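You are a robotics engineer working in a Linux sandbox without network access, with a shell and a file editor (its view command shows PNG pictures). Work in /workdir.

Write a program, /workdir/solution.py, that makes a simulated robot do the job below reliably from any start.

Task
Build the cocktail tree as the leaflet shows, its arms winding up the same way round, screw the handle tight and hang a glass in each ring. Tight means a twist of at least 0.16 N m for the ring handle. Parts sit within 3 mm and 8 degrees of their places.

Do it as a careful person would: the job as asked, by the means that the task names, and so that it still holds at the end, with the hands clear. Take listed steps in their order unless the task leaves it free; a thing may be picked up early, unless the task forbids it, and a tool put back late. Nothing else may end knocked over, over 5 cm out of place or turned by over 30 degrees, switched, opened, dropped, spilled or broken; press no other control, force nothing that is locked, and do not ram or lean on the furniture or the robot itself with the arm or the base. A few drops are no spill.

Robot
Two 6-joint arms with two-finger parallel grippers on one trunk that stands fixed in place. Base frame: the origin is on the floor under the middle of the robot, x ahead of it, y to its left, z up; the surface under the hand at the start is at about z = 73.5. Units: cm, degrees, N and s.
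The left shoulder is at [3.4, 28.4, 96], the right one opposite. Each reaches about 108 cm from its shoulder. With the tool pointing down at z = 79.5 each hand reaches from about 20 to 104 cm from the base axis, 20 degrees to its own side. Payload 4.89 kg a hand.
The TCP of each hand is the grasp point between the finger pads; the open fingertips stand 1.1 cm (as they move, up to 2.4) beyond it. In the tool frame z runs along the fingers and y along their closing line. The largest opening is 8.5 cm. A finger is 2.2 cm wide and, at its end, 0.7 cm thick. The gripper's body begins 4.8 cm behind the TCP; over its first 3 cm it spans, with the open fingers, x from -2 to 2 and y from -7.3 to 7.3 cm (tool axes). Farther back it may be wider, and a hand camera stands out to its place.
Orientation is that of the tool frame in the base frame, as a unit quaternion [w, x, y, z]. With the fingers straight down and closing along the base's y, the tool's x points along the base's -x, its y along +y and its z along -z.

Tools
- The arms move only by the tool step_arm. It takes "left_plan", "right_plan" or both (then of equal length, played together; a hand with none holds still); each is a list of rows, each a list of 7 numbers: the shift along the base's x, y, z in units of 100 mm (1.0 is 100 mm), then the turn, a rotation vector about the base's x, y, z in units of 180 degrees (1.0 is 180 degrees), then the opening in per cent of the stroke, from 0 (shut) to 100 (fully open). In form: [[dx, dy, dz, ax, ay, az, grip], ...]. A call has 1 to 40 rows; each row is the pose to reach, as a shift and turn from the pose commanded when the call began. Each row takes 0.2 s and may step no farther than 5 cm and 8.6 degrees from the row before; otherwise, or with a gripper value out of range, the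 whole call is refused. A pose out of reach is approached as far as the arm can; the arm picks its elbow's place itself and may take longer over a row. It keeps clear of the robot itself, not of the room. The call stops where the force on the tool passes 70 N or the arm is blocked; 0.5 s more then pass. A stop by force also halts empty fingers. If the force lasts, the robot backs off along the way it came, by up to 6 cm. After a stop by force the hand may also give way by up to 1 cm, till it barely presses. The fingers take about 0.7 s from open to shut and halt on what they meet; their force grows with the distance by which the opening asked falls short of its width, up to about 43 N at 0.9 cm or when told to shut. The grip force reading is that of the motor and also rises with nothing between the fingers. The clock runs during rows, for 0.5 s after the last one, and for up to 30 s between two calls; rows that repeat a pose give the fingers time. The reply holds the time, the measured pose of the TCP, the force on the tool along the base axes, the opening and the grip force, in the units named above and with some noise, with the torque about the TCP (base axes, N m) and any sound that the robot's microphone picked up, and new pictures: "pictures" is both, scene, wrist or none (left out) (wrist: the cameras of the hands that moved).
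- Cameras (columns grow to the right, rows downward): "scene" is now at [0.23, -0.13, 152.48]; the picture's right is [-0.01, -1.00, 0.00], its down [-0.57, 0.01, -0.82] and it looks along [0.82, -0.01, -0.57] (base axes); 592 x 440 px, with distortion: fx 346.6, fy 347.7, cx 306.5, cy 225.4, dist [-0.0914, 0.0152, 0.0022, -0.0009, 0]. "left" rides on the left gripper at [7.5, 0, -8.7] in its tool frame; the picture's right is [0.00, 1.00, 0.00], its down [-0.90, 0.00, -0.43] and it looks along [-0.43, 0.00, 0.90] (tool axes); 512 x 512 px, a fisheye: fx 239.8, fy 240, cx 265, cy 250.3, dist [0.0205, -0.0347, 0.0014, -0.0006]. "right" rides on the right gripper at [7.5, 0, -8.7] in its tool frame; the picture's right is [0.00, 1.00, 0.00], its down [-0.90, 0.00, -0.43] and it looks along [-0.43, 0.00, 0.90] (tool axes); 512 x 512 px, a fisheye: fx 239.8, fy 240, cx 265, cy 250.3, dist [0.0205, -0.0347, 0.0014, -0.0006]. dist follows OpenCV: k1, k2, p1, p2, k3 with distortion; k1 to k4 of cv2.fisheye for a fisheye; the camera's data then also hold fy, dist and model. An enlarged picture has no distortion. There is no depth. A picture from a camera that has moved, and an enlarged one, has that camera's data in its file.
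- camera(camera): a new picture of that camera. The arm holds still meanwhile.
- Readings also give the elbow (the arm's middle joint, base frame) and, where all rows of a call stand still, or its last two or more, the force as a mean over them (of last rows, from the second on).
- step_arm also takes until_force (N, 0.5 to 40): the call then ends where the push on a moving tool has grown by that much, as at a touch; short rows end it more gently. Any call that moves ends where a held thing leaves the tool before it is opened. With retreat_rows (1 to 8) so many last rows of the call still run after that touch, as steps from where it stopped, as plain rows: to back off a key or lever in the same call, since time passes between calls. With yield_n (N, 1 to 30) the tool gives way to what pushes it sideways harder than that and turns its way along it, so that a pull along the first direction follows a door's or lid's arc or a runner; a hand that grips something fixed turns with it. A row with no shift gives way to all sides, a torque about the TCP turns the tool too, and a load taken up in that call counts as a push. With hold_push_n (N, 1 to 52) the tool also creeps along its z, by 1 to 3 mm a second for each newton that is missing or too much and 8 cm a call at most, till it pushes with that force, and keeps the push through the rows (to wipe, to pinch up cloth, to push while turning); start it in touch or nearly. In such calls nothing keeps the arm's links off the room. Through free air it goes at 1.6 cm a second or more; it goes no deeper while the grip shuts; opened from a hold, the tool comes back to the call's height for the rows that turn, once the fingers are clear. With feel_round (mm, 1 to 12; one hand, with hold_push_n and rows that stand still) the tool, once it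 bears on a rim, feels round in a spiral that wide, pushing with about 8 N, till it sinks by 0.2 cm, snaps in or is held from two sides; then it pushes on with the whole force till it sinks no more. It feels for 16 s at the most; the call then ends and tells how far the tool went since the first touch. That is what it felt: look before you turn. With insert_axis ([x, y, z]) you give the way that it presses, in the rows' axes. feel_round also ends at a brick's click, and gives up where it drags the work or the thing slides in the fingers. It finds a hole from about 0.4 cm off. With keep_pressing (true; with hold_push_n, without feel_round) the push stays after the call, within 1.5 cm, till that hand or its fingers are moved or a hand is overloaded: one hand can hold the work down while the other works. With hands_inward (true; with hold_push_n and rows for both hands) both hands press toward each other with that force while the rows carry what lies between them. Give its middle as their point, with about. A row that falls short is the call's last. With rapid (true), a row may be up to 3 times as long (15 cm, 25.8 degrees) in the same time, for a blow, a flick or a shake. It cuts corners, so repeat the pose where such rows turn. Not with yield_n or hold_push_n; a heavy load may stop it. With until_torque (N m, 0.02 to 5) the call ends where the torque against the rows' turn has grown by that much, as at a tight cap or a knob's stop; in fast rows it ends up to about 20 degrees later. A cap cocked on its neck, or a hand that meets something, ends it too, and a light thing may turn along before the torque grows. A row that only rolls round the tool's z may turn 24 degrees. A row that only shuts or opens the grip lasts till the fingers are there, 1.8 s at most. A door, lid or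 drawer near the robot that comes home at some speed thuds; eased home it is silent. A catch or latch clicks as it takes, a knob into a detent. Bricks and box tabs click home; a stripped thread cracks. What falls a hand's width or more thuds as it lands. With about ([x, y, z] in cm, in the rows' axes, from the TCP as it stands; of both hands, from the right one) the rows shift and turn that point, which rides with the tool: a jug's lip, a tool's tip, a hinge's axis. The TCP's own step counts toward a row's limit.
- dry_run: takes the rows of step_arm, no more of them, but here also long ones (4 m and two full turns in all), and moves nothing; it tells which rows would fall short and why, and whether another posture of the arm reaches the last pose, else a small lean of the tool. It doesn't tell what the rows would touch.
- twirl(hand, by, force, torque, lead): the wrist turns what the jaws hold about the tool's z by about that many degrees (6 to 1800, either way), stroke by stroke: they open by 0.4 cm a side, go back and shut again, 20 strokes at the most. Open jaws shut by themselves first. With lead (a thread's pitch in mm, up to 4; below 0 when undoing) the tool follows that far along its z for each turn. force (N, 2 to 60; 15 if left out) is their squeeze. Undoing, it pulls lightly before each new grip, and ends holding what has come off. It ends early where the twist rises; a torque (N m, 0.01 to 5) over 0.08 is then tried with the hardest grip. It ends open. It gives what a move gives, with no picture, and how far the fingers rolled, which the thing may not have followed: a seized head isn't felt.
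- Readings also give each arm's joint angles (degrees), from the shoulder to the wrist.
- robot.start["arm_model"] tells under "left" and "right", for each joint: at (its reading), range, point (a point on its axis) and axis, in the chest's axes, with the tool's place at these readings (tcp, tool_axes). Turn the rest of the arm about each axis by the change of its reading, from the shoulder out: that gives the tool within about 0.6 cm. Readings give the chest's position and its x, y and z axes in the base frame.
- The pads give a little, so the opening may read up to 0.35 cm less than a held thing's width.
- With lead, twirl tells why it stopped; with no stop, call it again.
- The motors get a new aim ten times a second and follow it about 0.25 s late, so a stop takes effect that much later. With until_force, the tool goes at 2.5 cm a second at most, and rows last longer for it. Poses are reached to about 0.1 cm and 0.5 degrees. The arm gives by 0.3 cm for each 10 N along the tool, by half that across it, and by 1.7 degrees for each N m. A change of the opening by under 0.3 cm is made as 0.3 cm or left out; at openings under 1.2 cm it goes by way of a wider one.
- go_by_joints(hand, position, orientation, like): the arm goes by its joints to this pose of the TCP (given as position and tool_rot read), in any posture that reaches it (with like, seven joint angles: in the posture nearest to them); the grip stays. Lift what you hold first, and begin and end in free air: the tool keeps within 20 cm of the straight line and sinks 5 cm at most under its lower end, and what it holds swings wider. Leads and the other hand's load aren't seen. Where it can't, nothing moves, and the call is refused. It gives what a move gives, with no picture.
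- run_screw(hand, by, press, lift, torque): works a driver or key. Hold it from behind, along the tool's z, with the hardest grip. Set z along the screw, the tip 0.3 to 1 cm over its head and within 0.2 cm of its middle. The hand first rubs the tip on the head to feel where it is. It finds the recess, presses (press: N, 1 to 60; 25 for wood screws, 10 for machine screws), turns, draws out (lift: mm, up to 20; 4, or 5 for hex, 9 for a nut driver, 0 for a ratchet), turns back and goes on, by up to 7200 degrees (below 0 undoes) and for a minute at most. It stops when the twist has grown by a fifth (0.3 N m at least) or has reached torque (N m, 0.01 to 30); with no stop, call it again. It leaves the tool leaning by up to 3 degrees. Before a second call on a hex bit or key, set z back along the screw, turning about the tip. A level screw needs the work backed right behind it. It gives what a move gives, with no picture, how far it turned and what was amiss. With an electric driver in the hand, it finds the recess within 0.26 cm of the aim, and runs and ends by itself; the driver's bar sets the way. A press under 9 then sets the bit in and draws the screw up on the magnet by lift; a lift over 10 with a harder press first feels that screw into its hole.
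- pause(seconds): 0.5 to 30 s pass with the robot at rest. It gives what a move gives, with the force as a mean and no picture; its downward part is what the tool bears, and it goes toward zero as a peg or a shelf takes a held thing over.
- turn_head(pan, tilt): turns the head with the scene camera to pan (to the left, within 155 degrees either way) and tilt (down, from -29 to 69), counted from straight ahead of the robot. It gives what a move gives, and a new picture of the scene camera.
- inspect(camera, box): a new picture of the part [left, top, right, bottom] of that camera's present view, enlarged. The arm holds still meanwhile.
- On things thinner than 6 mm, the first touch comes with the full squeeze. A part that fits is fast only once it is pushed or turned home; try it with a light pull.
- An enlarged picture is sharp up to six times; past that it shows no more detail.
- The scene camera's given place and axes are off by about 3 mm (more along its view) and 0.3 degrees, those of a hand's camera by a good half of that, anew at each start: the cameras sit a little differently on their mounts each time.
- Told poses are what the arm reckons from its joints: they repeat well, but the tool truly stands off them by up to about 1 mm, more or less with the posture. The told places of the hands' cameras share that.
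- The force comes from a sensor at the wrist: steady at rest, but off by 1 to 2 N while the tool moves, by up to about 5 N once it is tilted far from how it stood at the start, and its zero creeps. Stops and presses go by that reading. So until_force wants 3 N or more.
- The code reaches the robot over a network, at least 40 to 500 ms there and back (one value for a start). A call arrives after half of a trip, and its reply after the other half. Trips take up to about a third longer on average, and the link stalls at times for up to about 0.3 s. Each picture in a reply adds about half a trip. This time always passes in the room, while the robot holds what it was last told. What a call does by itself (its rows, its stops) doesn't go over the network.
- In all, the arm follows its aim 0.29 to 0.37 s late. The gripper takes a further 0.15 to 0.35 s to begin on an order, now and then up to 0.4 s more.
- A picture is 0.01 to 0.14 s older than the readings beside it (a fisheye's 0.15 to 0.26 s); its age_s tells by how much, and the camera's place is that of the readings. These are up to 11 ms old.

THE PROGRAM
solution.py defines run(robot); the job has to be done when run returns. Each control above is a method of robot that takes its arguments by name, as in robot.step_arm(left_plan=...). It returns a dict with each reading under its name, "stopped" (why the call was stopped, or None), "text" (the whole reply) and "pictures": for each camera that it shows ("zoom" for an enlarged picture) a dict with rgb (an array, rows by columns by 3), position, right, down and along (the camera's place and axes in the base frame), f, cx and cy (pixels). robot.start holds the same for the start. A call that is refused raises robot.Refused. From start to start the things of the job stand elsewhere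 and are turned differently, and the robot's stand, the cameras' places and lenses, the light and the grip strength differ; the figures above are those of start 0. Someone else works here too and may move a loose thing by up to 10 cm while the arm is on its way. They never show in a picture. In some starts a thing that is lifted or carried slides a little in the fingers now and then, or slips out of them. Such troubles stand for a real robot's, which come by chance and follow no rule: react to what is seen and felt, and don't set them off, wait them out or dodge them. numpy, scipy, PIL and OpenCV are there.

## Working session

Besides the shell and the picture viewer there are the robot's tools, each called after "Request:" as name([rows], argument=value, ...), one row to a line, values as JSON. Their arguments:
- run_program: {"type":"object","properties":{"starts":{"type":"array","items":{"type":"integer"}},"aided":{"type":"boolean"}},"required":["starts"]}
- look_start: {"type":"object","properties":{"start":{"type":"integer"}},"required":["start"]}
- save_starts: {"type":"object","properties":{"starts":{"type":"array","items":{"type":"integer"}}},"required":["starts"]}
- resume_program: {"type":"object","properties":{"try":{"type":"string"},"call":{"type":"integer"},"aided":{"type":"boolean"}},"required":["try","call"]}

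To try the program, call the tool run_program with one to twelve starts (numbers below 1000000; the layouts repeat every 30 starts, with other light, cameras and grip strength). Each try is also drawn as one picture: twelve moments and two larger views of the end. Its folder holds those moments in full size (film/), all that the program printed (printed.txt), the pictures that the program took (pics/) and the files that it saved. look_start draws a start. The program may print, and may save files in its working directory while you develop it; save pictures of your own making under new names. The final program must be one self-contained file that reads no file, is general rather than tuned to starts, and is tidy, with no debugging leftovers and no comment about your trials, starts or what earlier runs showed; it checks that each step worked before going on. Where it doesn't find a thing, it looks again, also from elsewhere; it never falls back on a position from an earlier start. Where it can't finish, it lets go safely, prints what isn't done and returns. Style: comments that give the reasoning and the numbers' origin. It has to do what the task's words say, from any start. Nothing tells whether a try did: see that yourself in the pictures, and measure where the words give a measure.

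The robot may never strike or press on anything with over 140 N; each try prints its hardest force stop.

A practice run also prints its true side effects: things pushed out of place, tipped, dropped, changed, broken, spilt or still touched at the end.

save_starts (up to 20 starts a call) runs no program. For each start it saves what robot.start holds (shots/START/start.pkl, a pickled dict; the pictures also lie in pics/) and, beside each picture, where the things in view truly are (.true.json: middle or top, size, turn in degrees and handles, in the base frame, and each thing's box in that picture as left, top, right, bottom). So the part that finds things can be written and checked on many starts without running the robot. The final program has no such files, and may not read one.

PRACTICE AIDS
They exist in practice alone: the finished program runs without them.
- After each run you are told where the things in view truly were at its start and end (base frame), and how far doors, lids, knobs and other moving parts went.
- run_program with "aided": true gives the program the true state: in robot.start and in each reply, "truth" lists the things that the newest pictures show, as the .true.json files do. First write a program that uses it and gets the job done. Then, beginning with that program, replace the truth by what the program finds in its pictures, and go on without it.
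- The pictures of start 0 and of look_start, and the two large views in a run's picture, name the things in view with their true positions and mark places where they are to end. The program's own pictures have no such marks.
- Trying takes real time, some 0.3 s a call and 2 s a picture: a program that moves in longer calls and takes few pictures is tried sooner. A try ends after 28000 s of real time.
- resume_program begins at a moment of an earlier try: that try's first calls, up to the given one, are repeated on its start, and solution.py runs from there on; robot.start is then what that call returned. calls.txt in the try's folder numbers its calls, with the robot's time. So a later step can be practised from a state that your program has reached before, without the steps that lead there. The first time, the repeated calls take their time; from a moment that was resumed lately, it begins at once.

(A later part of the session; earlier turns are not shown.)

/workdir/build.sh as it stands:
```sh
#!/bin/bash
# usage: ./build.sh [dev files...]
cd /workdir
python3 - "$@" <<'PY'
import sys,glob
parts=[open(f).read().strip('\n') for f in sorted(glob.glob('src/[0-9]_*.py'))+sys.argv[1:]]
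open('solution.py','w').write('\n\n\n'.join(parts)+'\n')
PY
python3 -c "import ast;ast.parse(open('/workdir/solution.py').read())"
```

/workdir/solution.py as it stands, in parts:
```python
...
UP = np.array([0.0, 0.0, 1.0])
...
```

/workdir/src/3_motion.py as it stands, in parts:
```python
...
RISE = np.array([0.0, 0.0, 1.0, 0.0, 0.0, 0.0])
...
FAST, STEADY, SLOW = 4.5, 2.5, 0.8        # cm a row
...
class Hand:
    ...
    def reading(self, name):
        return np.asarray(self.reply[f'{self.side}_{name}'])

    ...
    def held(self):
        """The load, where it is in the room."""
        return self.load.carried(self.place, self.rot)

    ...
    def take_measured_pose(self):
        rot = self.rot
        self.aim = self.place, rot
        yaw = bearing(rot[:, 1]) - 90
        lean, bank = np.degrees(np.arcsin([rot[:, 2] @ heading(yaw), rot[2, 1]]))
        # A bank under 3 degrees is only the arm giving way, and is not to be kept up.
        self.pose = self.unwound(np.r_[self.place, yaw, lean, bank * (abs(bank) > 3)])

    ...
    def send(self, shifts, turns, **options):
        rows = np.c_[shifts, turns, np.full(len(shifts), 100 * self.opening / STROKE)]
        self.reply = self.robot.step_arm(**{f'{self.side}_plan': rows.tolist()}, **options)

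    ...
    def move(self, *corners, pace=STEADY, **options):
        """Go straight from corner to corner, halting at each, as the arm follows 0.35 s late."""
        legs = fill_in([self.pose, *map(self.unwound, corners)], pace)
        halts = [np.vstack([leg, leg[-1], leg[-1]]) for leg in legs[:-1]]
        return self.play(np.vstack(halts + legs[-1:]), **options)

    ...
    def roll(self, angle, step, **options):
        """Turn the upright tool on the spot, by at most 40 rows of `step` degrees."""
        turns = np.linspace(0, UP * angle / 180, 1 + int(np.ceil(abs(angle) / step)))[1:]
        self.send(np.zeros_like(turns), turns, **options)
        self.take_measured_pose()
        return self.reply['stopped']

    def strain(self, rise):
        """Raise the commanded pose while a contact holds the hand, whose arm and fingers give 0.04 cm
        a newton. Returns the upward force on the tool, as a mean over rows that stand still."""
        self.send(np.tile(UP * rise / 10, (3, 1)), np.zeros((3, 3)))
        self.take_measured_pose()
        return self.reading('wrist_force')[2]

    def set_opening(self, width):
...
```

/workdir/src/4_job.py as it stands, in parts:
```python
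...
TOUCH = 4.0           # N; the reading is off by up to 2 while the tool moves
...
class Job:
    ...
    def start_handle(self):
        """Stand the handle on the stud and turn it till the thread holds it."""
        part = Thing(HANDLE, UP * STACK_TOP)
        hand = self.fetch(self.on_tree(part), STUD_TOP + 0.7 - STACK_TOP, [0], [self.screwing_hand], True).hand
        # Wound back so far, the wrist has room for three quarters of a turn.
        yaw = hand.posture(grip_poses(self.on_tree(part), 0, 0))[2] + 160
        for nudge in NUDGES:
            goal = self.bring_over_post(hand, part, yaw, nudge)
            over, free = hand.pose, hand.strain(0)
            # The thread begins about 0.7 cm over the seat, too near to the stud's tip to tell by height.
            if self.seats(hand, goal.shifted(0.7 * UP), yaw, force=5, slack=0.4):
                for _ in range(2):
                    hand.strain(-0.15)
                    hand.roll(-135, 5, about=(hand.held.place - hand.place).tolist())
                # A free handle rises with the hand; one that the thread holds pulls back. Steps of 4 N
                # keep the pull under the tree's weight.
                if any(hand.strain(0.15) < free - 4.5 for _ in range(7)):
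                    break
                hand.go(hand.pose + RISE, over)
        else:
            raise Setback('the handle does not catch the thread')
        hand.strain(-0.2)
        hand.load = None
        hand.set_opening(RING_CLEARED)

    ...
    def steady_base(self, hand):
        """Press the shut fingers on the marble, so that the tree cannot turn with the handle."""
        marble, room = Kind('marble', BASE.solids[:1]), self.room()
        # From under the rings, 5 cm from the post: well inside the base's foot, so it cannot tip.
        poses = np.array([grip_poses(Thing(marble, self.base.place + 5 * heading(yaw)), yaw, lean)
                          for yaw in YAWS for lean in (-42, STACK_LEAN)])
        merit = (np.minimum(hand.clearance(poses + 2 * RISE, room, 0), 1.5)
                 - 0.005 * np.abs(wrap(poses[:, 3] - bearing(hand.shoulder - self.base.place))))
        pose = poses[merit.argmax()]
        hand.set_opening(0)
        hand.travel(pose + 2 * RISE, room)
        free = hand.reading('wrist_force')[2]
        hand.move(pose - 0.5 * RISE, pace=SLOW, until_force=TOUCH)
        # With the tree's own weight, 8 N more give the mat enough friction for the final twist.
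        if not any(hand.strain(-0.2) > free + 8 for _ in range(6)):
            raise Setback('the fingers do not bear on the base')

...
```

```bash
cd /workdir && sed 's/;  on the row.*//' runs/047_start77/log.txt | cut -c1-150 | grep -v 'n26 ' | head -60;  sed 's/;  on the row.*//' runs/047_start77/log.txt | cut -c1-150 | tail -14
```

```text
start [ 83.55  10.52 103.1  147.34   4.14   0.  ] [ 0.2  1.  -1.6]
STEP 16 screw_handle   [call 258, clock 0, real 10]
  c259 STRAIN l -0.15 z 103.34 Fz -1.5
  c260 SCREW -135 -> [ 83.38  10.64 103.3   12.29   4.04   0.  ] F[ 0.6 -2.3 -2.2] T[-0.1   0.01  0.  ] 
  c261 STRAIN l -0.15 z 103.24 Fz 0.1
  c262 SCREW -135 -> [  83.54   10.67  103.1  -122.72    4.45   -0.  ] F[ 0.2  0.9 -1.6] T[-0.14  0.01  0.01] 
  c263 STRAIN l 0.15 z 103.31 Fz -1.5
  c264 STRAIN l 0.15 z 103.47 Fz -1.4
  c265 STRAIN l 0.15 z 103.63 Fz -1.5
  c266 STRAIN l 0.15 z 103.80 Fz -1.5
  c267 STRAIN l 0.15 z 103.94 Fz -1.6
  c268 STRAIN l 0.15 z 104.10 Fz -1.3
  c269 STRAIN l 0.15 z 104.23 Fz -1.6
  c271 l [ 83.55  10.52 103.1  147.34   4.14   0.  ] n42  e[-0.02  0.    0.05] F[ 0.2  0.7 -1.3] T[-0.1   0.    0.03] w2.60/26 
  c272 l [ 81.01  12.17 103.72 147.19   4.14   0.  ] n9  e[-0.08 -0.04 -0.05] F[ 0.4  0.2 -0.8] T[-0.03  0.03  0.  ] w2.60/26 
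  c273 SEE ring handle [ 80.97  12.11 100.98] yaw 144.0 tilt 0.6 score 0.84 moved [ 0.06 -0.07 -0.02] -3.2 truth-err 
      LOAD ring handle shift [0.08 0.04 0.03] turn [0.23 0.   3.29] held [ 80.95  12.11 100.96] err 
  c274 SEE post [83.45 10.56 74.45] yaw -179.0 tilt 0.0 score 0.81 moved [ 0.03 -0.09  0.  ] -0.0 truth-err 
  c275 l [ 83.44  10.57 103.76 147.19   4.15   0.  ] n4  e[ 0.   -0.03  0.  ] F[ 0.1  0.3 -1.1] T[-0.06  0.    0.03] w2.60/25 
  c276 STRAIN l 0.00 z 103.79 Fz -1.3
  c277 l [ 83.44  10.57 102.31 147.19   4.15   0.  ] n2 {'until_force': 5} e[ 0.04 -0.02  0.55] F[0.5 0.  0.2] T[-0.02  0.05  0.04] w2.60/26 stopped i
  c278 STRAIN l -0.15 z 102.86 Fz 2.3
  c279 SCREW -135 -> [ 83.44  10.57 102.81  12.29   3.92   0.  ] F[-3.4  0.3  2.3] T[0.   0.04 0.05] 
  c280 STRAIN l -0.15 z 102.81 Fz 4.1
  c281 SCREW -135 -> [  83.47   10.59  102.75 -122.86    4.01    0.  ] F[2.8 2.  3.6] T[-0.05  0.07  0.06] 
  c282 STRAIN l 0.15 z 102.75 Fz 0.0
  c283 STRAIN l 0.15 z 102.76 Fz -1.7
  c284 STRAIN l 0.15 z 102.76 Fz -8.4
  c285 STRAIN l -0.20 z 102.75 Fz -3.8
  c286 l [  83.47   10.59  102.75 -122.86    4.01    0.  ] n2  e[ 0.02 -0.05  0.05] F[-0.3  0.5 -0.3] T[-0.07 -0.05  0.01] w6.85/0 
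  c287 SEE ring handle [ 83.44  10.72 100.08] yaw -126.7 tilt 0.0 score 0.90 moved [-0.02  0.16  0.18] 52.3 truth-err 
  c288 r [ 48.03 -56.   104.03  -0.23  -0.23   0.  ] n2  e[-0.03  0.    0.01] F[-0.5  0.5 -0.8] T[-0.09 -0.06  0.  ] w0.00/21 
  c290 r [ 85.37   4.64  78.95 -72.   -52.     0.  ] n4 {'until_force': 4.0} e[ 0.02 -0.01  0.43] F[-3.1  1.5 -0.3] T[-0.07 -0.3  -0.24] w0.00/21 stop
  c291 STRAIN r -0.20 z 79.38 Fz 2.9
  c292 STRAIN r -0.20 z 79.38 Fz 7.0
  c295 l [ 83.45  10.56 102.32  53.26   0.     0.  ] n2  e[-0.02 -0.07  0.05] F[ 2.5 -0.8  0. ] T[-0.06 -0.03  0.02] w2.60/25 
  c296 STRAIN l -0.10 z 102.37 Fz 1.0
  c297 SCREW -180 -> [  83.47   10.6   102.31 -126.77   -0.15    0.  ] F[ 6.4 -0.6  2.4] T[0.   0.05 0.06] 
  c298 l [  83.47   10.6   102.31 -126.77   -0.15    0.  ] n2  e[-0.11  0.02 -0.05] F[0.3 0.2 0.1] T[-0.05  0.03  0.02] w6.88/0 
  c301 l [ 83.45  10.56 102.32  53.23   0.     0.  ] n2  e[ 0.01 -0.03 -0.03] F[-0.5  2.2  0.1] T[-0.06  0.11  0.01] w2.60/26 
  c302 STRAIN l -0.10 z 102.29 Fz 2.6
  c303 SCREW -180 -> [  83.47   10.57  102.22 -126.61   -0.26    0.  ] F[ 1.6  0.4 -0.2] T[-0.07 -0.02  0.02] 
  c304 l [  83.47   10.57  102.22 -126.61   -0.26    0.  ] n2  e[-0.04 -0.01  0.02] F[0.1 0.2 0.1] T[-0.03  0.    0.02] w6.88/0 
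  c307 l [ 83.45  10.56 102.32  53.39   0.     0.  ] n2  e[ 0.03 -0.02 -0.  ] F[-3.4  1.3 -0.1] T[-0.1   0.    0.01] w2.60/26 
  c308 STRAIN l -0.10 z 102.32 Fz 1.5
  c309 SCREW -180 -> [  83.5    10.57  102.25 -126.66   -0.05   -0.  ] F[2.3 0.3 2.5] T[-0.08  0.03  0.04] 
  c310 l [  83.5    10.57  102.25 -126.66   -0.05   -0.  ] n2  e[ 0.01  0.   -0.05] F[ 0.1  0.3 -0.2] T[-0.06 -0.01  0.  ] w6.85/0 
  c313 l [ 83.45  10.56 102.32  53.34   0.     0.  ] n2  e[ 0.01 -0.05  0.02] F[ 2.2 -0.3  0.2] T[-0.13  0.02  0.02] w2.60/26 
  c314 STRAIN l -0.10 z 102.34 Fz 2.1
  c315 SCREW -180 -> [  83.51   10.6   102.27 -126.77   -0.2     0.  ] F[1.6 2.7 2.6] T[-0.03  0.08  0.06] 
  c316 l [  83.51   10.6   102.27 -126.77   -0.2     0.  ] n2  e[-0.04 -0.04  0.  ] F[0.6 0.3 0. ] T[-0.05  0.07  0.01] w6.79/0 
  c319 l [ 83.45  10.56 102.32  53.23   0.     0.  ] n2  e[ 0.01 -0.03 -0.01] F[ 2.7 -1.2  0.4] T[-0.09 -0.02  0.03] w2.60/25 
  c320 STRAIN l -0.10 z 102.31 Fz 2.6
  c321 SCREW -180 -> [  83.5    10.58  102.25 -126.92   -0.1     0.  ] F[2.2 0.2 2.4] T[-0.05 -0.02  0.06] 
  c322 l [  83.5    10.58  102.25 -126.92   -0.1     0.  ] n2  e[-0.07  0.   -0.01] F[ 0.5 -0.1 -0.1] T[0.01 0.05 0.01] w6.79/0 
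  c325 l [ 83.45  10.56 102.32  53.08   0.     0.  ] n2  e[ 0.03 -0.01 -0.  ] F[-0.7  1.6 -0.3] T[-0.09  0.05  0.04] w2.60/26 
  c326 STRAIN l -0.10 z 102.32 Fz 2.2
  c327 SCREW -180 -> [  83.47   10.56  102.26 -126.87   -0.05   -0.  ] F[2.6 0.2 2.7] T[-0.04  0.06  0.04] 
  c328 l [  83.47   10.56  102.26 -126.87   -0.05   -0.  ] n2  e[-0.01 -0.02 -0.05] F[0.2 0.4 0.2] T[-0.07  0.01  0.01] w6.79/0 
  c331 l [ 83.45  10.56 102.32  53.13   0.     0.  ] n2  e[ 0.02  0.02 -0.05] F[ 0.9  0.5 -0.1] T[-0.13 -0.02  0.02] w2.60/26 
  c349 l [ 83.45  10.56 102.32  53.23   0.     0.  ] n2  e[ 0.01 -0.04  0.02] F[-1.9  0.5  1.1] T[-0.03  0.06  0.03] w2.60/25 
  c350 STRAIN l -0.10 z 102.34 Fz 2.7
  c351 SCREW -180 -> [ 83.45  10.57 102.27  -5.85   0.12  -0.  ] F[0.9 0.6 0.7] T[-0.06  0.08 -0.16] stopped in row 11 (left hand): the torque grew by
  c352 l [ 83.45  10.57 102.27  -5.85   0.12  -0.  ] n2  e[ 0.    0.   -0.01] F[0.5 0.1 0. ] T[-0.02  0.03  0.02] w6.88/0 
  c353 l [ 83.45  10.56 102.32  -5.85   0.     0.  ] n1  e[-0.    0.01 -0.06] F[0.4 0.5 0.5] T[-0.08  0.03  0.02] w6.88/0 
  c354 l [ 83.45  10.56 102.32  -5.85   0.     0.  ] n2  e[-0.    0.   -0.02] F[0.2 0.  0.5] T[ 0.   -0.03  0.02] w2.57/26 
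  c355 STRAIN l -0.10 z 102.30 Fz 0.7
  c356 SCREW -60 -> [ 83.44  10.59 102.27 -29.18  -0.17   0.  ] F[0.6 0.7 0.5] T[-0.09  0.05 -0.06] stopped in row 13 (left hand): the torque grew by 
  c357 l [ 83.44  10.59 102.27 -29.18  -0.17   0.  ] n2  e[0. 0. 0.] F[ 0.2  0.4 -0.1] T[-0.07  0.02  0.02] w6.79/0 
  c358 r [ 85.39   4.63  81.88 -71.62 -52.07   0.  ] n1  e[ 0.07 -0.04 -0.05] F[-2.9  0.4 -1.9] T[ 0.15 -0.28 -0.31] w0.00/21 
  c359 l [ 48.04  55.99 104.    -0.     0.     0.  ] n19  e[-0.01 -0.03  0.02] F[0.6 0.3 0.1] T[-0.05  0.05  0.02] w6.79/0 
  c360 r [ 48.04 -56.01 104.     0.     0.     0.  ] n32  e[ 0.01 -0.02  0.03] F[ 0.1  1.  -0.6] T[-0.14  0.03  0.  ] w0.00/21 
  c361 SEE tree [83.41 10.62 74.45] yaw 179.4 score 0.83 was [83.45 10.56 74.45] -179.0 6.4s
END calls 361 clock 844 real 984
```

```bash
cd /workdir && python3 - <<'EOF'
def edit(p,pairs):
    s=open(p).read()
    for a,b in pairs:
        assert s.count(a)==1,a
        s=s.replace(a,b)
    open(p,'w').write(s)
edit('src/3_motion.py',[("""        \"\"\"Raise the commanded pose while a contact holds the hand, whose arm and fingers give 0.04 cm
        a newton. Returns the upward force on the tool, as a mean over rows that stand still.\"\"\"
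        self.send(np.tile(UP * rise / 10, (3, 1)), np.zeros((3, 3)))
        self.take_measured_pose()
        return self.reading('wrist_force')[2]
""","""        \"\"\"Raise the commanded pose, wherever a contact holds the hand. Returns the mean upward force.\"\"\"
        self.send(np.tile(UP * rise / 10, (3, 1)), np.zeros((3, 3)))
        self.take_measured_pose()
        return self.reading('wrist_force')[2]

    def presses(self, force, free):
        \"\"\"Whether creeping down by up to 1.2 cm (up, for a negative force) adds this force to the free reading.\"\"\"
        # Arm and fingers give 0.04 cm a newton, so a step adds about 4 N.
        return any((self.strain(-0.15 * np.sign(force)) - free) / force > 1 for _ in range(8))
""")])
edit('src/4_job.py',[
("""                for _ in range(2):
                    hand.strain(-0.15)
                    hand.roll(-135, 5, about=(hand.held.place - hand.place).tolist())
                # A free handle rises with the hand; one that the thread holds pulls back. Steps of 4 N
                # keep the pull under the tree's weight.
                if any(hand.strain(0.15) < free - 4.5 for _ in range(7)):
                    break
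""","""                for _ in range(2):
                    hand.presses(3, free)    # the hand gives way after a touch, and the thread needs a push
                    hand.roll(-135, 5, about=(hand.held.place - hand.place).tolist())
                # A free handle rises with the hand; one that the thread holds takes a pull, which has
                # to stay well under the tree's weight.
                if hand.presses(-4.5, free):
                    break
"""),
("""        free = hand.reading('wrist_force')[2]
        hand.move(pose - 0.5 * RISE, pace=SLOW, until_force=TOUCH)
""","""        free = hand.strain(0)
        hand.move(pose - 0.5 * RISE, pace=SLOW, until_force=TOUCH)
"""),
("""        if not any(hand.strain(-0.2) > free + 8 for _ in range(6)):
""","""        if not hand.presses(8, free):
"""),
])
EOF
./build.sh; awk 'length>116' solution.py; ./mkdev.sh 16 runs/038_start67/ck_238.pkl tmp/x12.py
```

```text
(no output)
```

Request:
resume_program(try="041_start77", call=258)

```text
start 77: the program ran to its end; ended at 819 s after 92 calls; force stops 0; side effects: none; picture: runs/048_start77/film.png
truly, at the start (base frame, cm): long sleeve middle [90.3, -4.5, 78.1], turned -90.0 degrees; ring arm middle [90.8, 27.2, 75.4], turned 90.0 degrees; cordial glass middle [90.8, -18.0, 79.4], turned -90.0 degrees; short spacer middle [82.8, -4.0, 74.9], turned -90.0 degrees; ring arm middle [81.8, 27.2, 75.4], turned 90.0 degrees; cordial glass middle [90.8, -28.0, 79.4], turned -90.0 degrees; short spacer middle [75.8, -4.0, 74.9], turned -90.0 degrees; ring arm middle [72.8, 27.2, 75.4], turned 90.0 degrees; cordial glass middle [81.3, -18.5, 79.4], turned -90.0 degrees; short spacer middle [75.8, -10.5, 74.9], turned -90.0 degrees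; ring arm middle [87.8, 42.2, 75.4], turned 90.0 degrees; cordial glass middle [81.3, -28.5, 79.4], turned -90.0 degrees; short spacer middle [82.8, -10.5, 74.9], turned -90.0 degrees; ring arm middle [78.8, 42.2, 75.4], turned 90.0 degrees; cordial glass middle [72.3, -23.0, 79.4], turned -90.0 degrees; top collar middle [90.3, -11.0, 74.8], turned -90.0 degrees
truly, at the end (base frame, cm): long sleeve middle [83.5, 10.7, 80.8], turned -80.0 degrees; ring arm middle [87.2, 7.8, 91.5], turned -37.0 degrees; cordial glass middle [90.8, -18.0, 79.4], turned -90.0 degrees; short spacer middle [83.4, 10.7, 87.0], turned -82.0 degrees; ring arm middle [78.7, 10.7, 85.5], turned 179.0 degrees; cordial glass middle [90.8, -28.0, 79.4], turned -90.0 degrees; short spacer middle [83.4, 10.7, 90.0], turned -79.0 degrees; ring arm middle [82.2, 15.2, 97.5], turned 105.0 degrees; cordial glass middle [81.3, -18.5, 79.4], turned -90.0 degrees; short spacer middle [83.4, 10.7, 93.0], turned -90.0 degrees; ring arm middle [81.9, 6.2, 88.5], turned -109.0 degrees; cordial glass middle [81.3, -28.5, 79.4], turned -90.0 degrees; short spacer middle [83.5, 10.7, 96.0], turned -80.0 degrees; ring arm middle [87.4, 13.3, 94.5], turned 34.0 degrees; cordial glass middle [72.3, -23.0, 79.4], turned -90.0 degrees; top collar middle [83.4, 10.6, 98.9], turned 21.0 degrees
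END calls 350 clock 819 real 912
```

```bash
cd /workdir && sed 's/;  on the row.*//' runs/048_start77/log.txt | cut -c1-150 | grep -v 'n26 ' | head -36; grep -c SCREW runs/048_start77/log.txt; sed 's/;  on the row.*//' runs/048_start77/log.txt | cut -c1-150 | tail -13
```

```text
start [ 83.55  10.52 103.1  147.34   4.14   0.  ] [ 0.2  1.  -1.6]
STEP 16 screw_handle   [call 258, clock 0, real 8]
  c259 STRAIN l -0.15 z 103.34 Fz -1.5
  c260 STRAIN l -0.15 z 103.19 Fz -0.9
  c261 STRAIN l -0.15 z 103.06 Fz -0.7
  c262 STRAIN l -0.15 z 102.89 Fz -0.3
  c263 STRAIN l -0.15 z 102.89 Fz 1.5
  c264 STRAIN l -0.15 z 102.88 Fz 5.1
  c265 SCREW -135 -> [ 83.38  10.55 102.83  12.17   4.24  -0.  ] F[ 1.  -2.7  3.3] T[0.09 0.11 0.06] 
  c266 STRAIN l -0.15 z 102.83 Fz 4.8
  c267 SCREW -135 -> [  83.49   10.63  102.75 -122.81    4.26    0.  ] F[-0.6  0.1  4.1] T[-0.07 -0.08  0.06] 
  c268 STRAIN l 0.15 z 102.75 Fz 2.2
  c269 STRAIN l 0.15 z 102.75 Fz -0.1
  c270 STRAIN l 0.15 z 102.75 Fz -5.7
  c271 STRAIN l 0.15 z 102.76 Fz -8.8
  c272 STRAIN l -0.20 z 102.75 Fz -4.0
  c273 l [  83.51   10.63  102.75 -122.87    4.41   -0.  ] n2  e[0.04 0.   0.09] F[-0.2  0.2  0.1] T[-0.03 -0.06  0.02] w6.88/0 
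  c274 SEE ring handle [ 83.43  10.71 100.03] yaw -126.5 tilt 0.0 score 0.85 moved [0.01 0.06 0.13] 52.5 truth-err 
  c275 r [ 48.03 -56.   104.03  -0.23  -0.23   0.  ] n2  e[-0.03  0.    0.01] F[ 0.4  1.  -0.2] T[-0.15  0.06  0.  ] w0.00/21 
  c277 STRAIN r 0.00 z 81.44 Fz -1.7
  c278 r [ 85.34   4.74  78.95 -72.   -52.     0.  ] n4 {'until_force': 4.0} e[-0.    0.    0.42] F[-3.6  1.5 -0.9] T[ 0.01 -0.31 -0.28] w0.00/21 stop
  c279 STRAIN r -0.15 z 79.37 Fz 1.0
  c280 STRAIN r -0.15 z 79.36 Fz 4.9
  c281 STRAIN r -0.15 z 79.36 Fz 6.8
  c284 l [ 83.42  10.65 102.32  53.49   0.     0.  ] n2  e[ 0.05 -0.05  0.02] F[ 2.5 -1.4  0.4] T[-0.03 -0.04  0.01] w2.60/25 
  c285 STRAIN l -0.10 z 102.34 Fz 1.3
  c286 SCREW -180 -> [  83.43   10.59  102.24 -126.25   -0.05    0.  ] F[ 2.3 -2.7  1.5] T[-0.02  0.02  0.04] 
  c287 l [  83.43   10.59  102.24 -126.25   -0.05    0.  ] n2  e[-0.03  0.05 -0.05] F[-0.2  0.3  0. ] T[-0.04 -0.05  0.02] w6.88/0 
  c290 l [ 83.42  10.65 102.32  53.75   0.     0.  ] n2  e[ 0.04 -0.05 -0.03] F[ 1.6 -2.3 -0.3] T[-0.08 -0.06  0.03] w2.60/26 
  c291 STRAIN l -0.10 z 102.29 Fz 0.7
  c292 SCREW -180 -> [  83.47   10.6   102.25 -126.61    0.      0.  ] F[ 1.9 -2.8 -0.2] T[-0.04  0.    0.05] 
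  c293 l [  83.47   10.6   102.25 -126.61    0.      0.  ] n2  e[-0.04  0.05  0.  ] F[0.5 0.5 0.2] T[-0.09  0.06  0.01] w6.88/0 
  c296 l [ 83.42  10.65 102.32  53.39   0.     0.  ] n2  e[ 0.05 -0.05  0.07] F[ 1.  -2.   0.7] T[-0.05 -0.04 -0.01] w2.60/26 
  c297 STRAIN l -0.10 z 102.39 Fz 3.6
  c298 SCREW -180 -> [  83.44   10.58  102.28 -126.66    0.05    0.  ] F[ 2.6 -3.3  2.3] T[-0.05  0.06  0.04] 
  c299 l [  83.44   10.58  102.28 -126.66    0.05    0.  ] n2  e[-0.04  0.05 -0.04] F[0.4 0.7 0.1] T[-0.1   0.03  0.  ] w6.85/0 
13
  c339 STRAIN l -0.10 z 102.32 Fz 1.2
  c340 SCREW -180 -> [ 83.43  10.61 102.29  -2.64   0.23  -0.  ] F[0.3 0.2 0.1] T[-0.09  0.01 -0.15] stopped in row 10 (left hand): the torque grew by
  c341 l [ 83.43  10.61 102.29  -2.64   0.23  -0.  ] n2  e[0. 0. 0.] F[ 0.4  0.5 -0.2] T[-0.07  0.05  0.01] w6.88/0 
  c342 l [ 83.42  10.65 102.32  -2.64   0.     0.  ] n1  e[ 0.01 -0.04 -0.03] F[0.1 0.6 0.1] T[-0.09  0.01  0.02] w6.88/0 
  c343 l [ 83.42  10.65 102.32  -2.64   0.     0.  ] n2  e[ 0.03 -0.07 -0.01] F[ 0.7 -2.1  0.3] T[-0.13  0.06  0.01] w2.57/26 
  c344 STRAIN l -0.10 z 102.31 Fz 1.9
  c345 SCREW -60 -> [ 83.42  10.64 102.25 -36.36   0.07   0.  ] F[0.3 0.4 0.7] T[-0.08  0.03 -0.07] stopped in row 19 (left hand): the torque grew by 
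  c346 l [ 83.42  10.64 102.25 -36.36   0.07   0.  ] n2  e[ 0.   -0.01 -0.01] F[-0.3  0.2  0. ] T[-0.05 -0.06  0.01] w6.85/0 
  c347 r [ 85.34   4.73  81.86 -71.91 -52.24   0.  ] n1  e[0.   0.01 0.01] F[-3.   1.  -2.2] T[ 0.15 -0.28 -0.28] w0.00/21 
  c348 l [ 48.04  55.99 104.    -0.     0.     0.  ] n16  e[-0.01 -0.04  0.  ] F[ 0.5  0.1 -0.2] T[0.   0.03 0.01] w6.85/0 
  c349 r [ 48.04 -56.01 104.     0.     0.     0.  ] n32  e[-0.02  0.03  0.01] F[ 0.7  0.1 -0.6] T[-0.03  0.11  0.  ] w0.00/21 
  c350 SEE tree [83.35 10.66 74.45] yaw 178.8 score 0.82 was [83.42 10.65 74.45] -179.0 8.4s
END calls 350 clock 819 real 912
```

```bash
cd /workdir && ./build.sh && cp solution.py tmp/final_049.py && rm -rf tmp/src_049 && cp -r src tmp/src_049 && wc -l solution.py && awk 'length>116' solution.py | wc -l && python -c "import ast;ast.parse(open('solution.py').read())" && grep -n -i -E "trial|start [0-9]|earlier run|debug|open\(|pickle|savefig|imwrite" solution.py
```

```text
1748 solution.py
0
```

```bash
cd /workdir && sed -n 1,420p solution.py
```

```text
"""Build the cocktail tree, screw its handle tight and hang the five glasses.

The leaflet's order, from the marble base up its five-sided post: the long sleeve, an arm
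pointing at the builder, four times a short spacer and an arm a fifth of a turn further
counter-clockwise (seen from above), the top collar, the ring handle, a glass in each ring.

Things are found by fitting the outlines of their known shapes to the pictures: roughly with
the head camera, then closely with the camera of the hand that takes them.
Units: cm, degrees and N, in the robot's base frame.
"""
import itertools
from collections import Counter, namedtuple

import cv2
import numpy as np
from scipy.ndimage import map_coordinates
from scipy.spatial import cKDTree
from scipy.spatial.transform import Rotation

UP = np.array([0.0, 0.0, 1.0])


class Setback(Exception):
    """A step went wrong in a way that a fresh look and another attempt may mend."""


def unit(v):
    return v / np.maximum(np.linalg.norm(v, axis=-1, keepdims=True), 1e-9)


def heading(angle):
    """Level unit vector(s) at this angle from the base's x."""
    a = np.radians(angle)
    return np.stack([np.cos(a), np.sin(a), np.zeros_like(a)], -1)


def bearing(v):
    return np.degrees(np.arctan2(v[1], v[0]))


def wrap(angle, period=360.0):
    return (angle + period / 2) % period - period / 2


def spin(angle):
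    """Matrix of a turn about the vertical."""
    return Rotation.from_rotvec(UP * np.radians(angle)).as_matrix()


def level_distance(a, b):
    return np.linalg.norm((np.asarray(a) - b)[..., :2], axis=-1)


# ---------------------------------------------------------------------------------------------
# Shapes. A solid tells its edges as seen from an eye (points with tangents, `gap` apart), which
# points lie inside it (to hide edges), and points on its skin (to keep the hands clear of it).

SKIN_DEPTH = 0.025    # points this close under a surface count as outside: no edge hides itself


def line(a, b, gap):
    count = max(2, int(np.linalg.norm(b - a) / gap))
    share = (np.arange(count)[:, None] + 0.5) / count
    return a + (b - a) * share, np.tile(unit(b - a), (count, 1))


def pentagon(radius, z):
    """Corners (the first one twice) of a pentagon with a flat side towards +x."""
    return radius * heading(36.0 + 72 * np.arange(6)) + UP * z


def loop(radius, z, five_sided, gap):
    if five_sided:
        return [line(a, b, gap) for a, b in itertools.pairwise(pentagon(radius, z))]
    angles = np.linspace(0, 360, max(8, int(2 * np.pi * radius / gap)), endpoint=False)
    return [(radius * heading(angles) + UP * z, heading(angles + 90))]


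class Column:
    """Upright round or five-sided solid. Profile and bore list (radius, z) from the bottom up."""

    def __init__(self, profile, bore=(), five_sided=False, five_sided_bore=False, smooth=False, x=0.0):
        self.profile, self.bore = np.array(profile, float), np.array(bore, float)
        self.five_sided, self.five_sided_bore, self.smooth = five_sided, five_sided_bore, smooth
        self.centre = np.array([x, 0.0, 0.0])

    def edges(self, eye, gap):
        eye = eye - self.centre
        found, cosines = [e for r, z in self.bore for e in loop(r, z, self.five_sided_bore, gap)], []
        for (r0, z0), (r1, z1) in itertools.pairwise(self.profile):
            # A cone's outline runs where the sight lines touch its section at eye level.
            cosines.append((r0 + (r1 - r0) * (eye[2] - z0) / (z1 - z0)) / (np.hypot(*eye[:2]) + 1e-6))
            half = np.degrees(np.arccos(np.clip(cosines[-1], -1, 1)))
            sides = bearing(eye) + np.array([half, -half]) if abs(cosines[-1]) < 0.97 else []
            found += [line(r0 * heading(a) + UP * z0, r1 * heading(a) + UP * z1, gap)
                      for a in (36.0 + 72 * np.arange(5) if self.five_sided else sides)]
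        for k, (r, z) in enumerate(self.profile):
            for points, tangents in loop(r, z, self.five_sided, gap):
                if self.smooth and 0 < k < len(cosines):
                    # A smooth bend shows only where one side of it faces the eye and the other does not.
                    cosine = points @ heading(bearing(eye)) / r
                    shown = (cosine > cosines[k - 1]) != (cosine > cosines[k])
                    points, tangents = points[shown], tangents[shown]
                found.append((points, tangents))
        return [(points + self.centre, tangents) for points, tangents in found]

    def contains(self, points):
        points = points - self.centre
        z = points[..., 2]

        def radius(five_sided):
            if five_sided:
                return (points @ heading(72.0 * np.arange(5)).T).max(-1) / np.cos(np.radians(36))
            return np.hypot(points[..., 0], points[..., 1])

        outer = np.interp(z, self.profile[:, 1], self.profile[:, 0], left=0, right=0)
        inside = radius(self.five_sided) < outer - SKIN_DEPTH
        if len(self.bore):
            inner = np.interp(z, self.bore[:, 1], self.bore[:, 0])
            inside &= radius(self.five_sided_bore) > inner + SKIN_DEPTH
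        return inside

    def skin(self):
        low, high = self.profile[[0, -1], 1]
        levels = np.linspace(low, high, 2 + int(high - low))
        radii = np.interp(levels, self.profile[:, 1], self.profile[:, 0])
        return np.vstack([loop(r, z, False, 1.1)[0][0] for r, z in zip(radii, levels)]) + self.centre


class Bar:
    """Level bar along x, resting on z = 0."""

    def __init__(self, start, end, half_width, height):
        self.low, self.high = np.array([start, -half_width, 0]), np.array([end, half_width, height])

    def edges(self, eye, gap):
        return [line(np.array([self.low[0], y, z]), np.array([self.high[0], y, z]), gap)
                for y in (self.low[1], self.high[1]) for z in (0, self.high[2])]

    def contains(self, points):
        return ((points > self.low + SKIN_DEPTH) & (points < self.high - SKIN_DEPTH)).all(-1)

    def skin(self):
        return np.vstack([points for points, _ in self.edges(None, 1.0)])


class Hoop:
    """Ring of round wire, standing in the x-z plane."""

    def __init__(self, radius, wire, z):
        self.radius, self.wire, self.centre = radius, wire, UP * z

    def core(self, gap):
        points, tangents = loop(self.radius, 0, False, gap)[0]
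        return points[:, [0, 2, 1]] + self.centre, tangents[:, [0, 2, 1]]

    def edges(self, eye, gap):
        points, tangents = self.core(gap)
        sights = unit(points - eye)
        across = unit(np.cross(tangents, sights)) * self.wire
        found = [(points + across, tangents), (points - across, tangents)]
        # Seen edgewise, the ring ends in two round caps, where the wire runs along the sight line.
        along = (tangents * sights).sum(1)
        for end in (along.argmin(), along.argmax()):
            plane = np.array([unit(across[end]), np.cross(sights[end], unit(across[end]))])
            rim, rim_tangents = loop(self.wire, 0, False, gap)[0]
            found.append((points[end] + rim[:, :2] @ plane, rim_tangents[:, :2] @ plane))
        return found

    def contains(self, points):
        x, y, z = np.moveaxis(points - self.centre, -1, 0)
        return np.hypot(np.hypot(x, z) - self.radius, y) < self.wire - 2 * SKIN_DEPTH

    def skin(self):
        points, _ = self.core(1.0)
        return self.centre + (points - self.centre) * (1 + self.wire / self.radius)


class Fitted:
    """One solid of a part, in the frame of the whole that the part belongs to."""

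    def __init__(self, solid, part):
        self.solid, self.part = solid, part

    def edges(self, eye, gap):
        return [(self.part.world(points), tangents @ self.part.rot.T)
                for points, tangents in self.solid.edges(self.part.local(eye), gap)]

    def contains(self, points):
        return self.solid.contains(self.part.local(points))

    def skin(self):
        return self.part.world(self.solid.skin())


# How a toppled part is taken: how high on its axis, its least width there, how far past the axis
# the fingertips go, and how far the hand may bank about the axis till one of them meets the mat.
Hold = namedtuple('Hold', 'height least_width depth bank')


class Kind:
    """A kind of part; its origin is the middle of its underside.

    period: the turn after which it looks the same (0: round). width: across the grip.
    bite: how far below its top the fingertips reach. detail: the piece that close-ups show.
    guises: ways to move it that leave it looking the same, and offer another grip.
    """

    def __init__(self, name, solids, colour=None, period=0, width=0.0, bite=0.0, detail=None, hold=None):
        self.name, self.solids, self.colour, self.period = name, solids, colour, period
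        self.width, self.least_width, self.bite, self.hold = width, width, bite, hold
        self.detail, self.standing, self.guises = detail or self, self, [Thing(self, np.zeros(3))]
        self.skin = np.vstack([solid.skin() for solid in solids])
        low, high = self.skin.min(0), self.skin.max(0)
        self.height, self.middle = high[2], (low + high) / 2
        self.size = np.linalg.norm(self.skin - self.middle, axis=1).max()
        if isinstance(solids[0], Column):
            self.radius, (rim, top) = solids[0].profile[:, 0].max(), solids[0].profile[-1]
            self.face = 0.8 * rim * heading(np.arange(0, 360, 30.0)) + UP * top    # shows its colour


class Fallen(Kind):
    """A part that leans or lies with its top towards +x, rolled about its own axis.

    The origin is on the mat, under where it is taken. `inside` is the part proper in this frame.
    """

    def __init__(self, standing, tilt, roll=90.0):
        rot, hold = Rotation.from_euler('zy', [roll, tilt], degrees=True).as_matrix(), standing.hold
        outline, _ = Thing(standing, np.zeros(3), rot).outline(np.array([1000.0, 0, 0]), 0.2)
        width = 2 * np.abs(outline[:, 1]).max()
        held = Kind(standing.name, standing.solids, width=width, bite=standing.height - hold.height + hold.depth)
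        self.inside = Thing(held, [-hold.height * rot[0, 2], 0, -outline[:, 2].min()], rot)
        super().__init__(f'fallen {standing.name}', [Fitted(solid, self.inside) for solid in standing.solids],
                         standing.colour, period=360, width=width)
        pivot = self.inside.world(UP * hold.height)
        self.bite = self.height - max(pivot[2] - hold.depth, 0.15)
        self.standing, self.radius, self.face = standing, standing.radius, self.inside.world(0.6 * standing.face)
        self.least_width = held.least_width = hold.least_width
        if hold.bank and tilt > 75:
            # A banked hand reaches farther, and stays clear of what stands on one side.
            rolls = Rotation.from_rotvec(np.outer([hold.bank, -hold.bank], heading(0.0)), degrees=True)
            self.guises += [Thing(self, pivot - turn @ pivot, turn) for turn in rolls.as_matrix()]
            if len(standing.solids[0].profile) == 2:    # a plain tube can be taken by either end
                self.guises += [guise.carried(self.middle * [2, 0, 0], spin(180)) for guise in self.guises]


def in_sight(points, eye, bodies):
    """Which points none of the bodies hides from the eye."""
    seen = np.ones(len(points), bool)
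    for body in bodies:
        seen[seen] = ~body.hides(points[seen], eye)
    return seen


class Thing:
    """A part of some kind, at a place and turned by a rotation matrix."""

    def __init__(self, kind, place, rot=np.eye(3), score=0.0):
        self.kind, self.place, self.rot, self.score = kind, np.array(place, float), rot, score

    @property
    def yaw(self):
        return bearing(self.rot[:, 0])

    @property
    def tilt(self):
        return np.degrees(np.arccos(min(1.0, self.rot[2, 2])))

    @property
    def middle(self):
        return self.world(self.kind.middle)

    @property
    def skin(self):
        return self.world(self.kind.skin)

    def world(self, points):
        return points @ self.rot.T + self.place

    def local(self, points):
        return (points - self.place) @ self.rot

    def shifted(self, shift):
        return Thing(self.kind, self.place + shift, self.rot, self.score)

    def carried(self, place, rot):
        """This thing, given in some frame, when that frame stands at place and rot."""
        return Thing(self.kind, rot @ self.place + place, rot @ self.rot, self.score)

    def seen_from(self, place, rot):
        """This thing in the frame that stands at place and rot."""
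        return self.carried(-place @ rot, rot.T)

    def hides(self, points, eye):
        """Which points the eye cannot see for this thing."""
        sight = unit(eye - points)
        along = ((self.middle - points) * sight).sum(1)
        miss = np.linalg.norm(points + sight * along[:, None] - self.middle, axis=1)
        near = (miss < self.kind.size + 0.5) & (along > -self.kind.size)
        hidden = np.zeros(len(points), bool)
        if near.any():
            # Fine steps next to the point, where its own body is, then even ones across the thing.
            across = along[near, None] + np.arange(-self.kind.size, self.kind.size, 0.25)
            close = np.tile([0.08, 0.16, 0.28], (near.sum(), 1))
            steps = np.hstack([close, np.maximum(across, 0.08)])
            probes = self.local(points[near, None] + sight[near, None] * steps[..., None])
            hidden[near] = np.any([solid.contains(probes).any(1) for solid in self.kind.solids], 0)
        return hidden

    def outline(self, eye, gap, others=()):
        """Points and tangents of the edges that the eye sees, with others in the way."""
        edges = [e for solid in self.kind.solids for e in solid.edges(self.local(eye), gap)]
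        points = self.world(np.vstack([e[0] for e in edges]))
        tangents = np.vstack([e[1] for e in edges]) @ self.rot.T
        # An edge that runs along the sight line has no direction in the picture.
        seen = np.linalg.norm(np.cross(tangents, unit(points - eye)), axis=1) > 0.25
        seen[seen] = in_sight(points[seen], eye, [self, *others])
        return points[seen], tangents[seen]


# The kit's measures, read from enlarged pictures of the hand cameras.
BASE_HEIGHT = 2.65
POST_TOP = 23.7       # above the mat; the threaded stud begins here
STUD_TOP = 25.9
POST_RADIUS = 0.855   # to its corners; the arms' holes are 0.03 wider, the spacers' 0.05
ARM_LENGTH = 8.5      # from the hub's axis to the middle of the ring
SPOKE_HEIGHT, RING_HEIGHT = 0.5, 0.6
GLASS_DROP = 7.0      # a glass's cone meets the ring's bore this far above its foot

STUD = Column([(0.385, POST_TOP), (0.385, STUD_TOP - 0.1), (0.29, STUD_TOP)])
ARM_HUB = Column([(1.6, 0), (1.6, 2)], [(0.885, 0), (0.885, 2)], five_sided_bore=True)
ARM_RING = Column([(2.56, 0), (2.56, RING_HEIGHT)], [(2.15, 0), (2.15, RING_HEIGHT)], x=ARM_LENGTH)

POST_END = Kind('post', [Column([(POST_RADIUS, POST_TOP - 0.5), (0.48, POST_TOP)], five_sided=True), STUD],
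                period=72)
HUB = Kind('hub', [ARM_HUB, Bar(1.6, 2.6, 0.36, SPOKE_HEIGHT)], period=360)

BASE = Kind('base', [Column([(7, 0.45), (7, 2.25), (6.6, BASE_HEIGHT)]),
                     Column([(0.8, BASE_HEIGHT), (0.8, POST_TOP - 0.4)]), STUD],
            'white', width=1.55, bite=5.2, detail=POST_END)
SLEEVE = Kind('long sleeve', [Column([(1.6, 0), (1.6, 7.5)], [(0.9, 7.38), (1.02, 7.5)])],
              'dark', width=3.2, bite=2.4, hold=Hold(6.2, 3.2, 0.7, 19))
SPACER = Kind('short spacer', [Column([(1.6, 0), (1.6, 1)], [(0.9, 0.12), (1.02, 1)])],
              'dark', width=3.2, bite=0.86)
# The fingertips stay 0.2 above the spoke, so the hub can be taken from any side.
ARM = Kind('ring arm', [ARM_HUB, Bar(1.6, 6.0, 0.36, SPOKE_HEIGHT), ARM_RING],
           'brass', period=360, width=3.2, bite=1.3, detail=HUB)
COLLAR = Kind('top collar', [Column([(1.8, 0), (1.8, 0.8)], [(0.44, 0.08), (0.47, 0.8)])],
              'white', width=3.6, bite=0.66)
# Taken by its round hub, which centres it; the ring stands edgewise between the fingers.
HANDLE = Kind('ring handle', [Column([(1.28, 0), (1.28, 1.48), (0.88, 2.17)]), Hoop(2.07, 0.39, 3.95)],
              'brass', period=180, width=2.6, bite=5.85, hold=Hold(3.95, 0.78, 1.0, 0))
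GLASS_PROFILE = (1.93, 0), (1.93, 0.1), (0.58, 0.5), (0.36, 1), (0.36, 3.48), (2.71, 8.2), (2.7, 10)
GLASS = Kind('glass', [Column(GLASS_PROFILE, [(0, 3.8), (2.51, 10)], smooth=True)],
             width=5.4, bite=2.1, hold=Hold(9.1, 5.4, 1.0, 27))
FOOT = Kind('foot', [Column(GLASS_PROFILE[1:5], smooth=True)])
RING = Kind('ring', [Column(ARM_RING.profile, ARM_RING.bore)])
PEG = Kind('peg', [Column([(0.35, 0), (0.35, 1)])])    # fixed in the mat; the handle comes standing on it

# Large and plain things are sought first, as what is found hides what lies behind it. A toppled
# handle rests on its hub and its ring, a glass on its foot's rim and its bowl.
SOUGHT = [BASE, SLEEVE, Fallen(SLEEVE, 90), ARM, HANDLE, Fallen(HANDLE, 101), COLLAR, SPACER,
          GLASS, Fallen(GLASS, 84.6)]

STACK = [SLEEVE, ARM] + [SPACER, ARM] * 4 + [COLLAR]
KIT = STACK + [HANDLE] + [GLASS] * 5


# ---------------------------------------------------------------------------------------------
# Vision

DIRECTIONS = 12       # edge directions told apart when searching
# An outline scores about 0.6 where it lies on its thing and 0.1 on bare mat. What is hidden or off
# the picture counts in between, so that it neither proves nor disproves anything.
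UNSEEN = 0.3
# In wide pictures a clear glass scores 0.5 to 0.65 and the other parts more, but print and wood
# grain come to 0.5 as well.
FAINT_MATCH, FAIR_MATCH, SURE_MATCH = 0.45, 0.52, 0.6
# Close-ups tell them apart: over two thirds of a part's fitted outline lie on edges, of a likeness's
# seldom a half.
FAIR_FIT, SURE_FIT = 0.5, 0.6


class Picture:
    """An enlarged (so undistorted) picture and its edges. `others` are known to be in view."""

    def __init__(self, shot, mount_error=np.zeros(3), others=()):
        self.rgb, self.others = shot['rgb'], list(others)
        self.eye = np.asarray(shot['position']) + mount_error
        self.axes = np.array([shot['right'], shot['down'], shot['along']])
        self.focal, self.centre = shot['f'], np.array([shot['cx'], shot['cy']])
        self.limit = np.array(self.rgb.shape[1::-1]) - 1
        self.smooth = cv2.GaussianBlur(self.rgb.astype(np.float32), (0, 0), 1.0)
        # Logarithms make edges independent of exposure and colour cast; the 40 calms dark grain.
        tone = np.log(self.smooth + 40)
        gx, gy = (cv2.Sobel(tone, cv2.CV_32F, *order) / 8 for order in ((1, 0), (0, 1)))
        self.tensor = (gx * gx - gy * gy).sum(2), 2 * (gx * gy).sum(2)
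        # The calmest quarter of the picture shows the grain; an edge has to stand out from it.
        self.faint = max(0.010, 3.0 * np.percentile(np.hypot(*self.tensor), 25) ** 0.5)
        self.maps = {}

    def project(self, points):
        local = (points - self.eye) @ self.axes.T
        return local[..., :2] / np.maximum(local[..., 2:], 0.1) * self.focal + self.centre

    def scale(self, point):
        """Pixels per cm at a point."""
        return self.focal / ((point - self.eye) @ self.axes[2])

    def shows(self, pixels, border=0):
        return ((pixels >= border) & (pixels <= self.limit - border)).all(-1)

    def off_centre(self, point):
        return np.linalg.norm(self.project(point) - self.limit / 2)

    def normals(self, points, tangents):
        along = unit(self.project(points + 0.01 * tangents) - self.project(points))
        return np.stack([-along[:, 1], along[:, 0]], 1)
```

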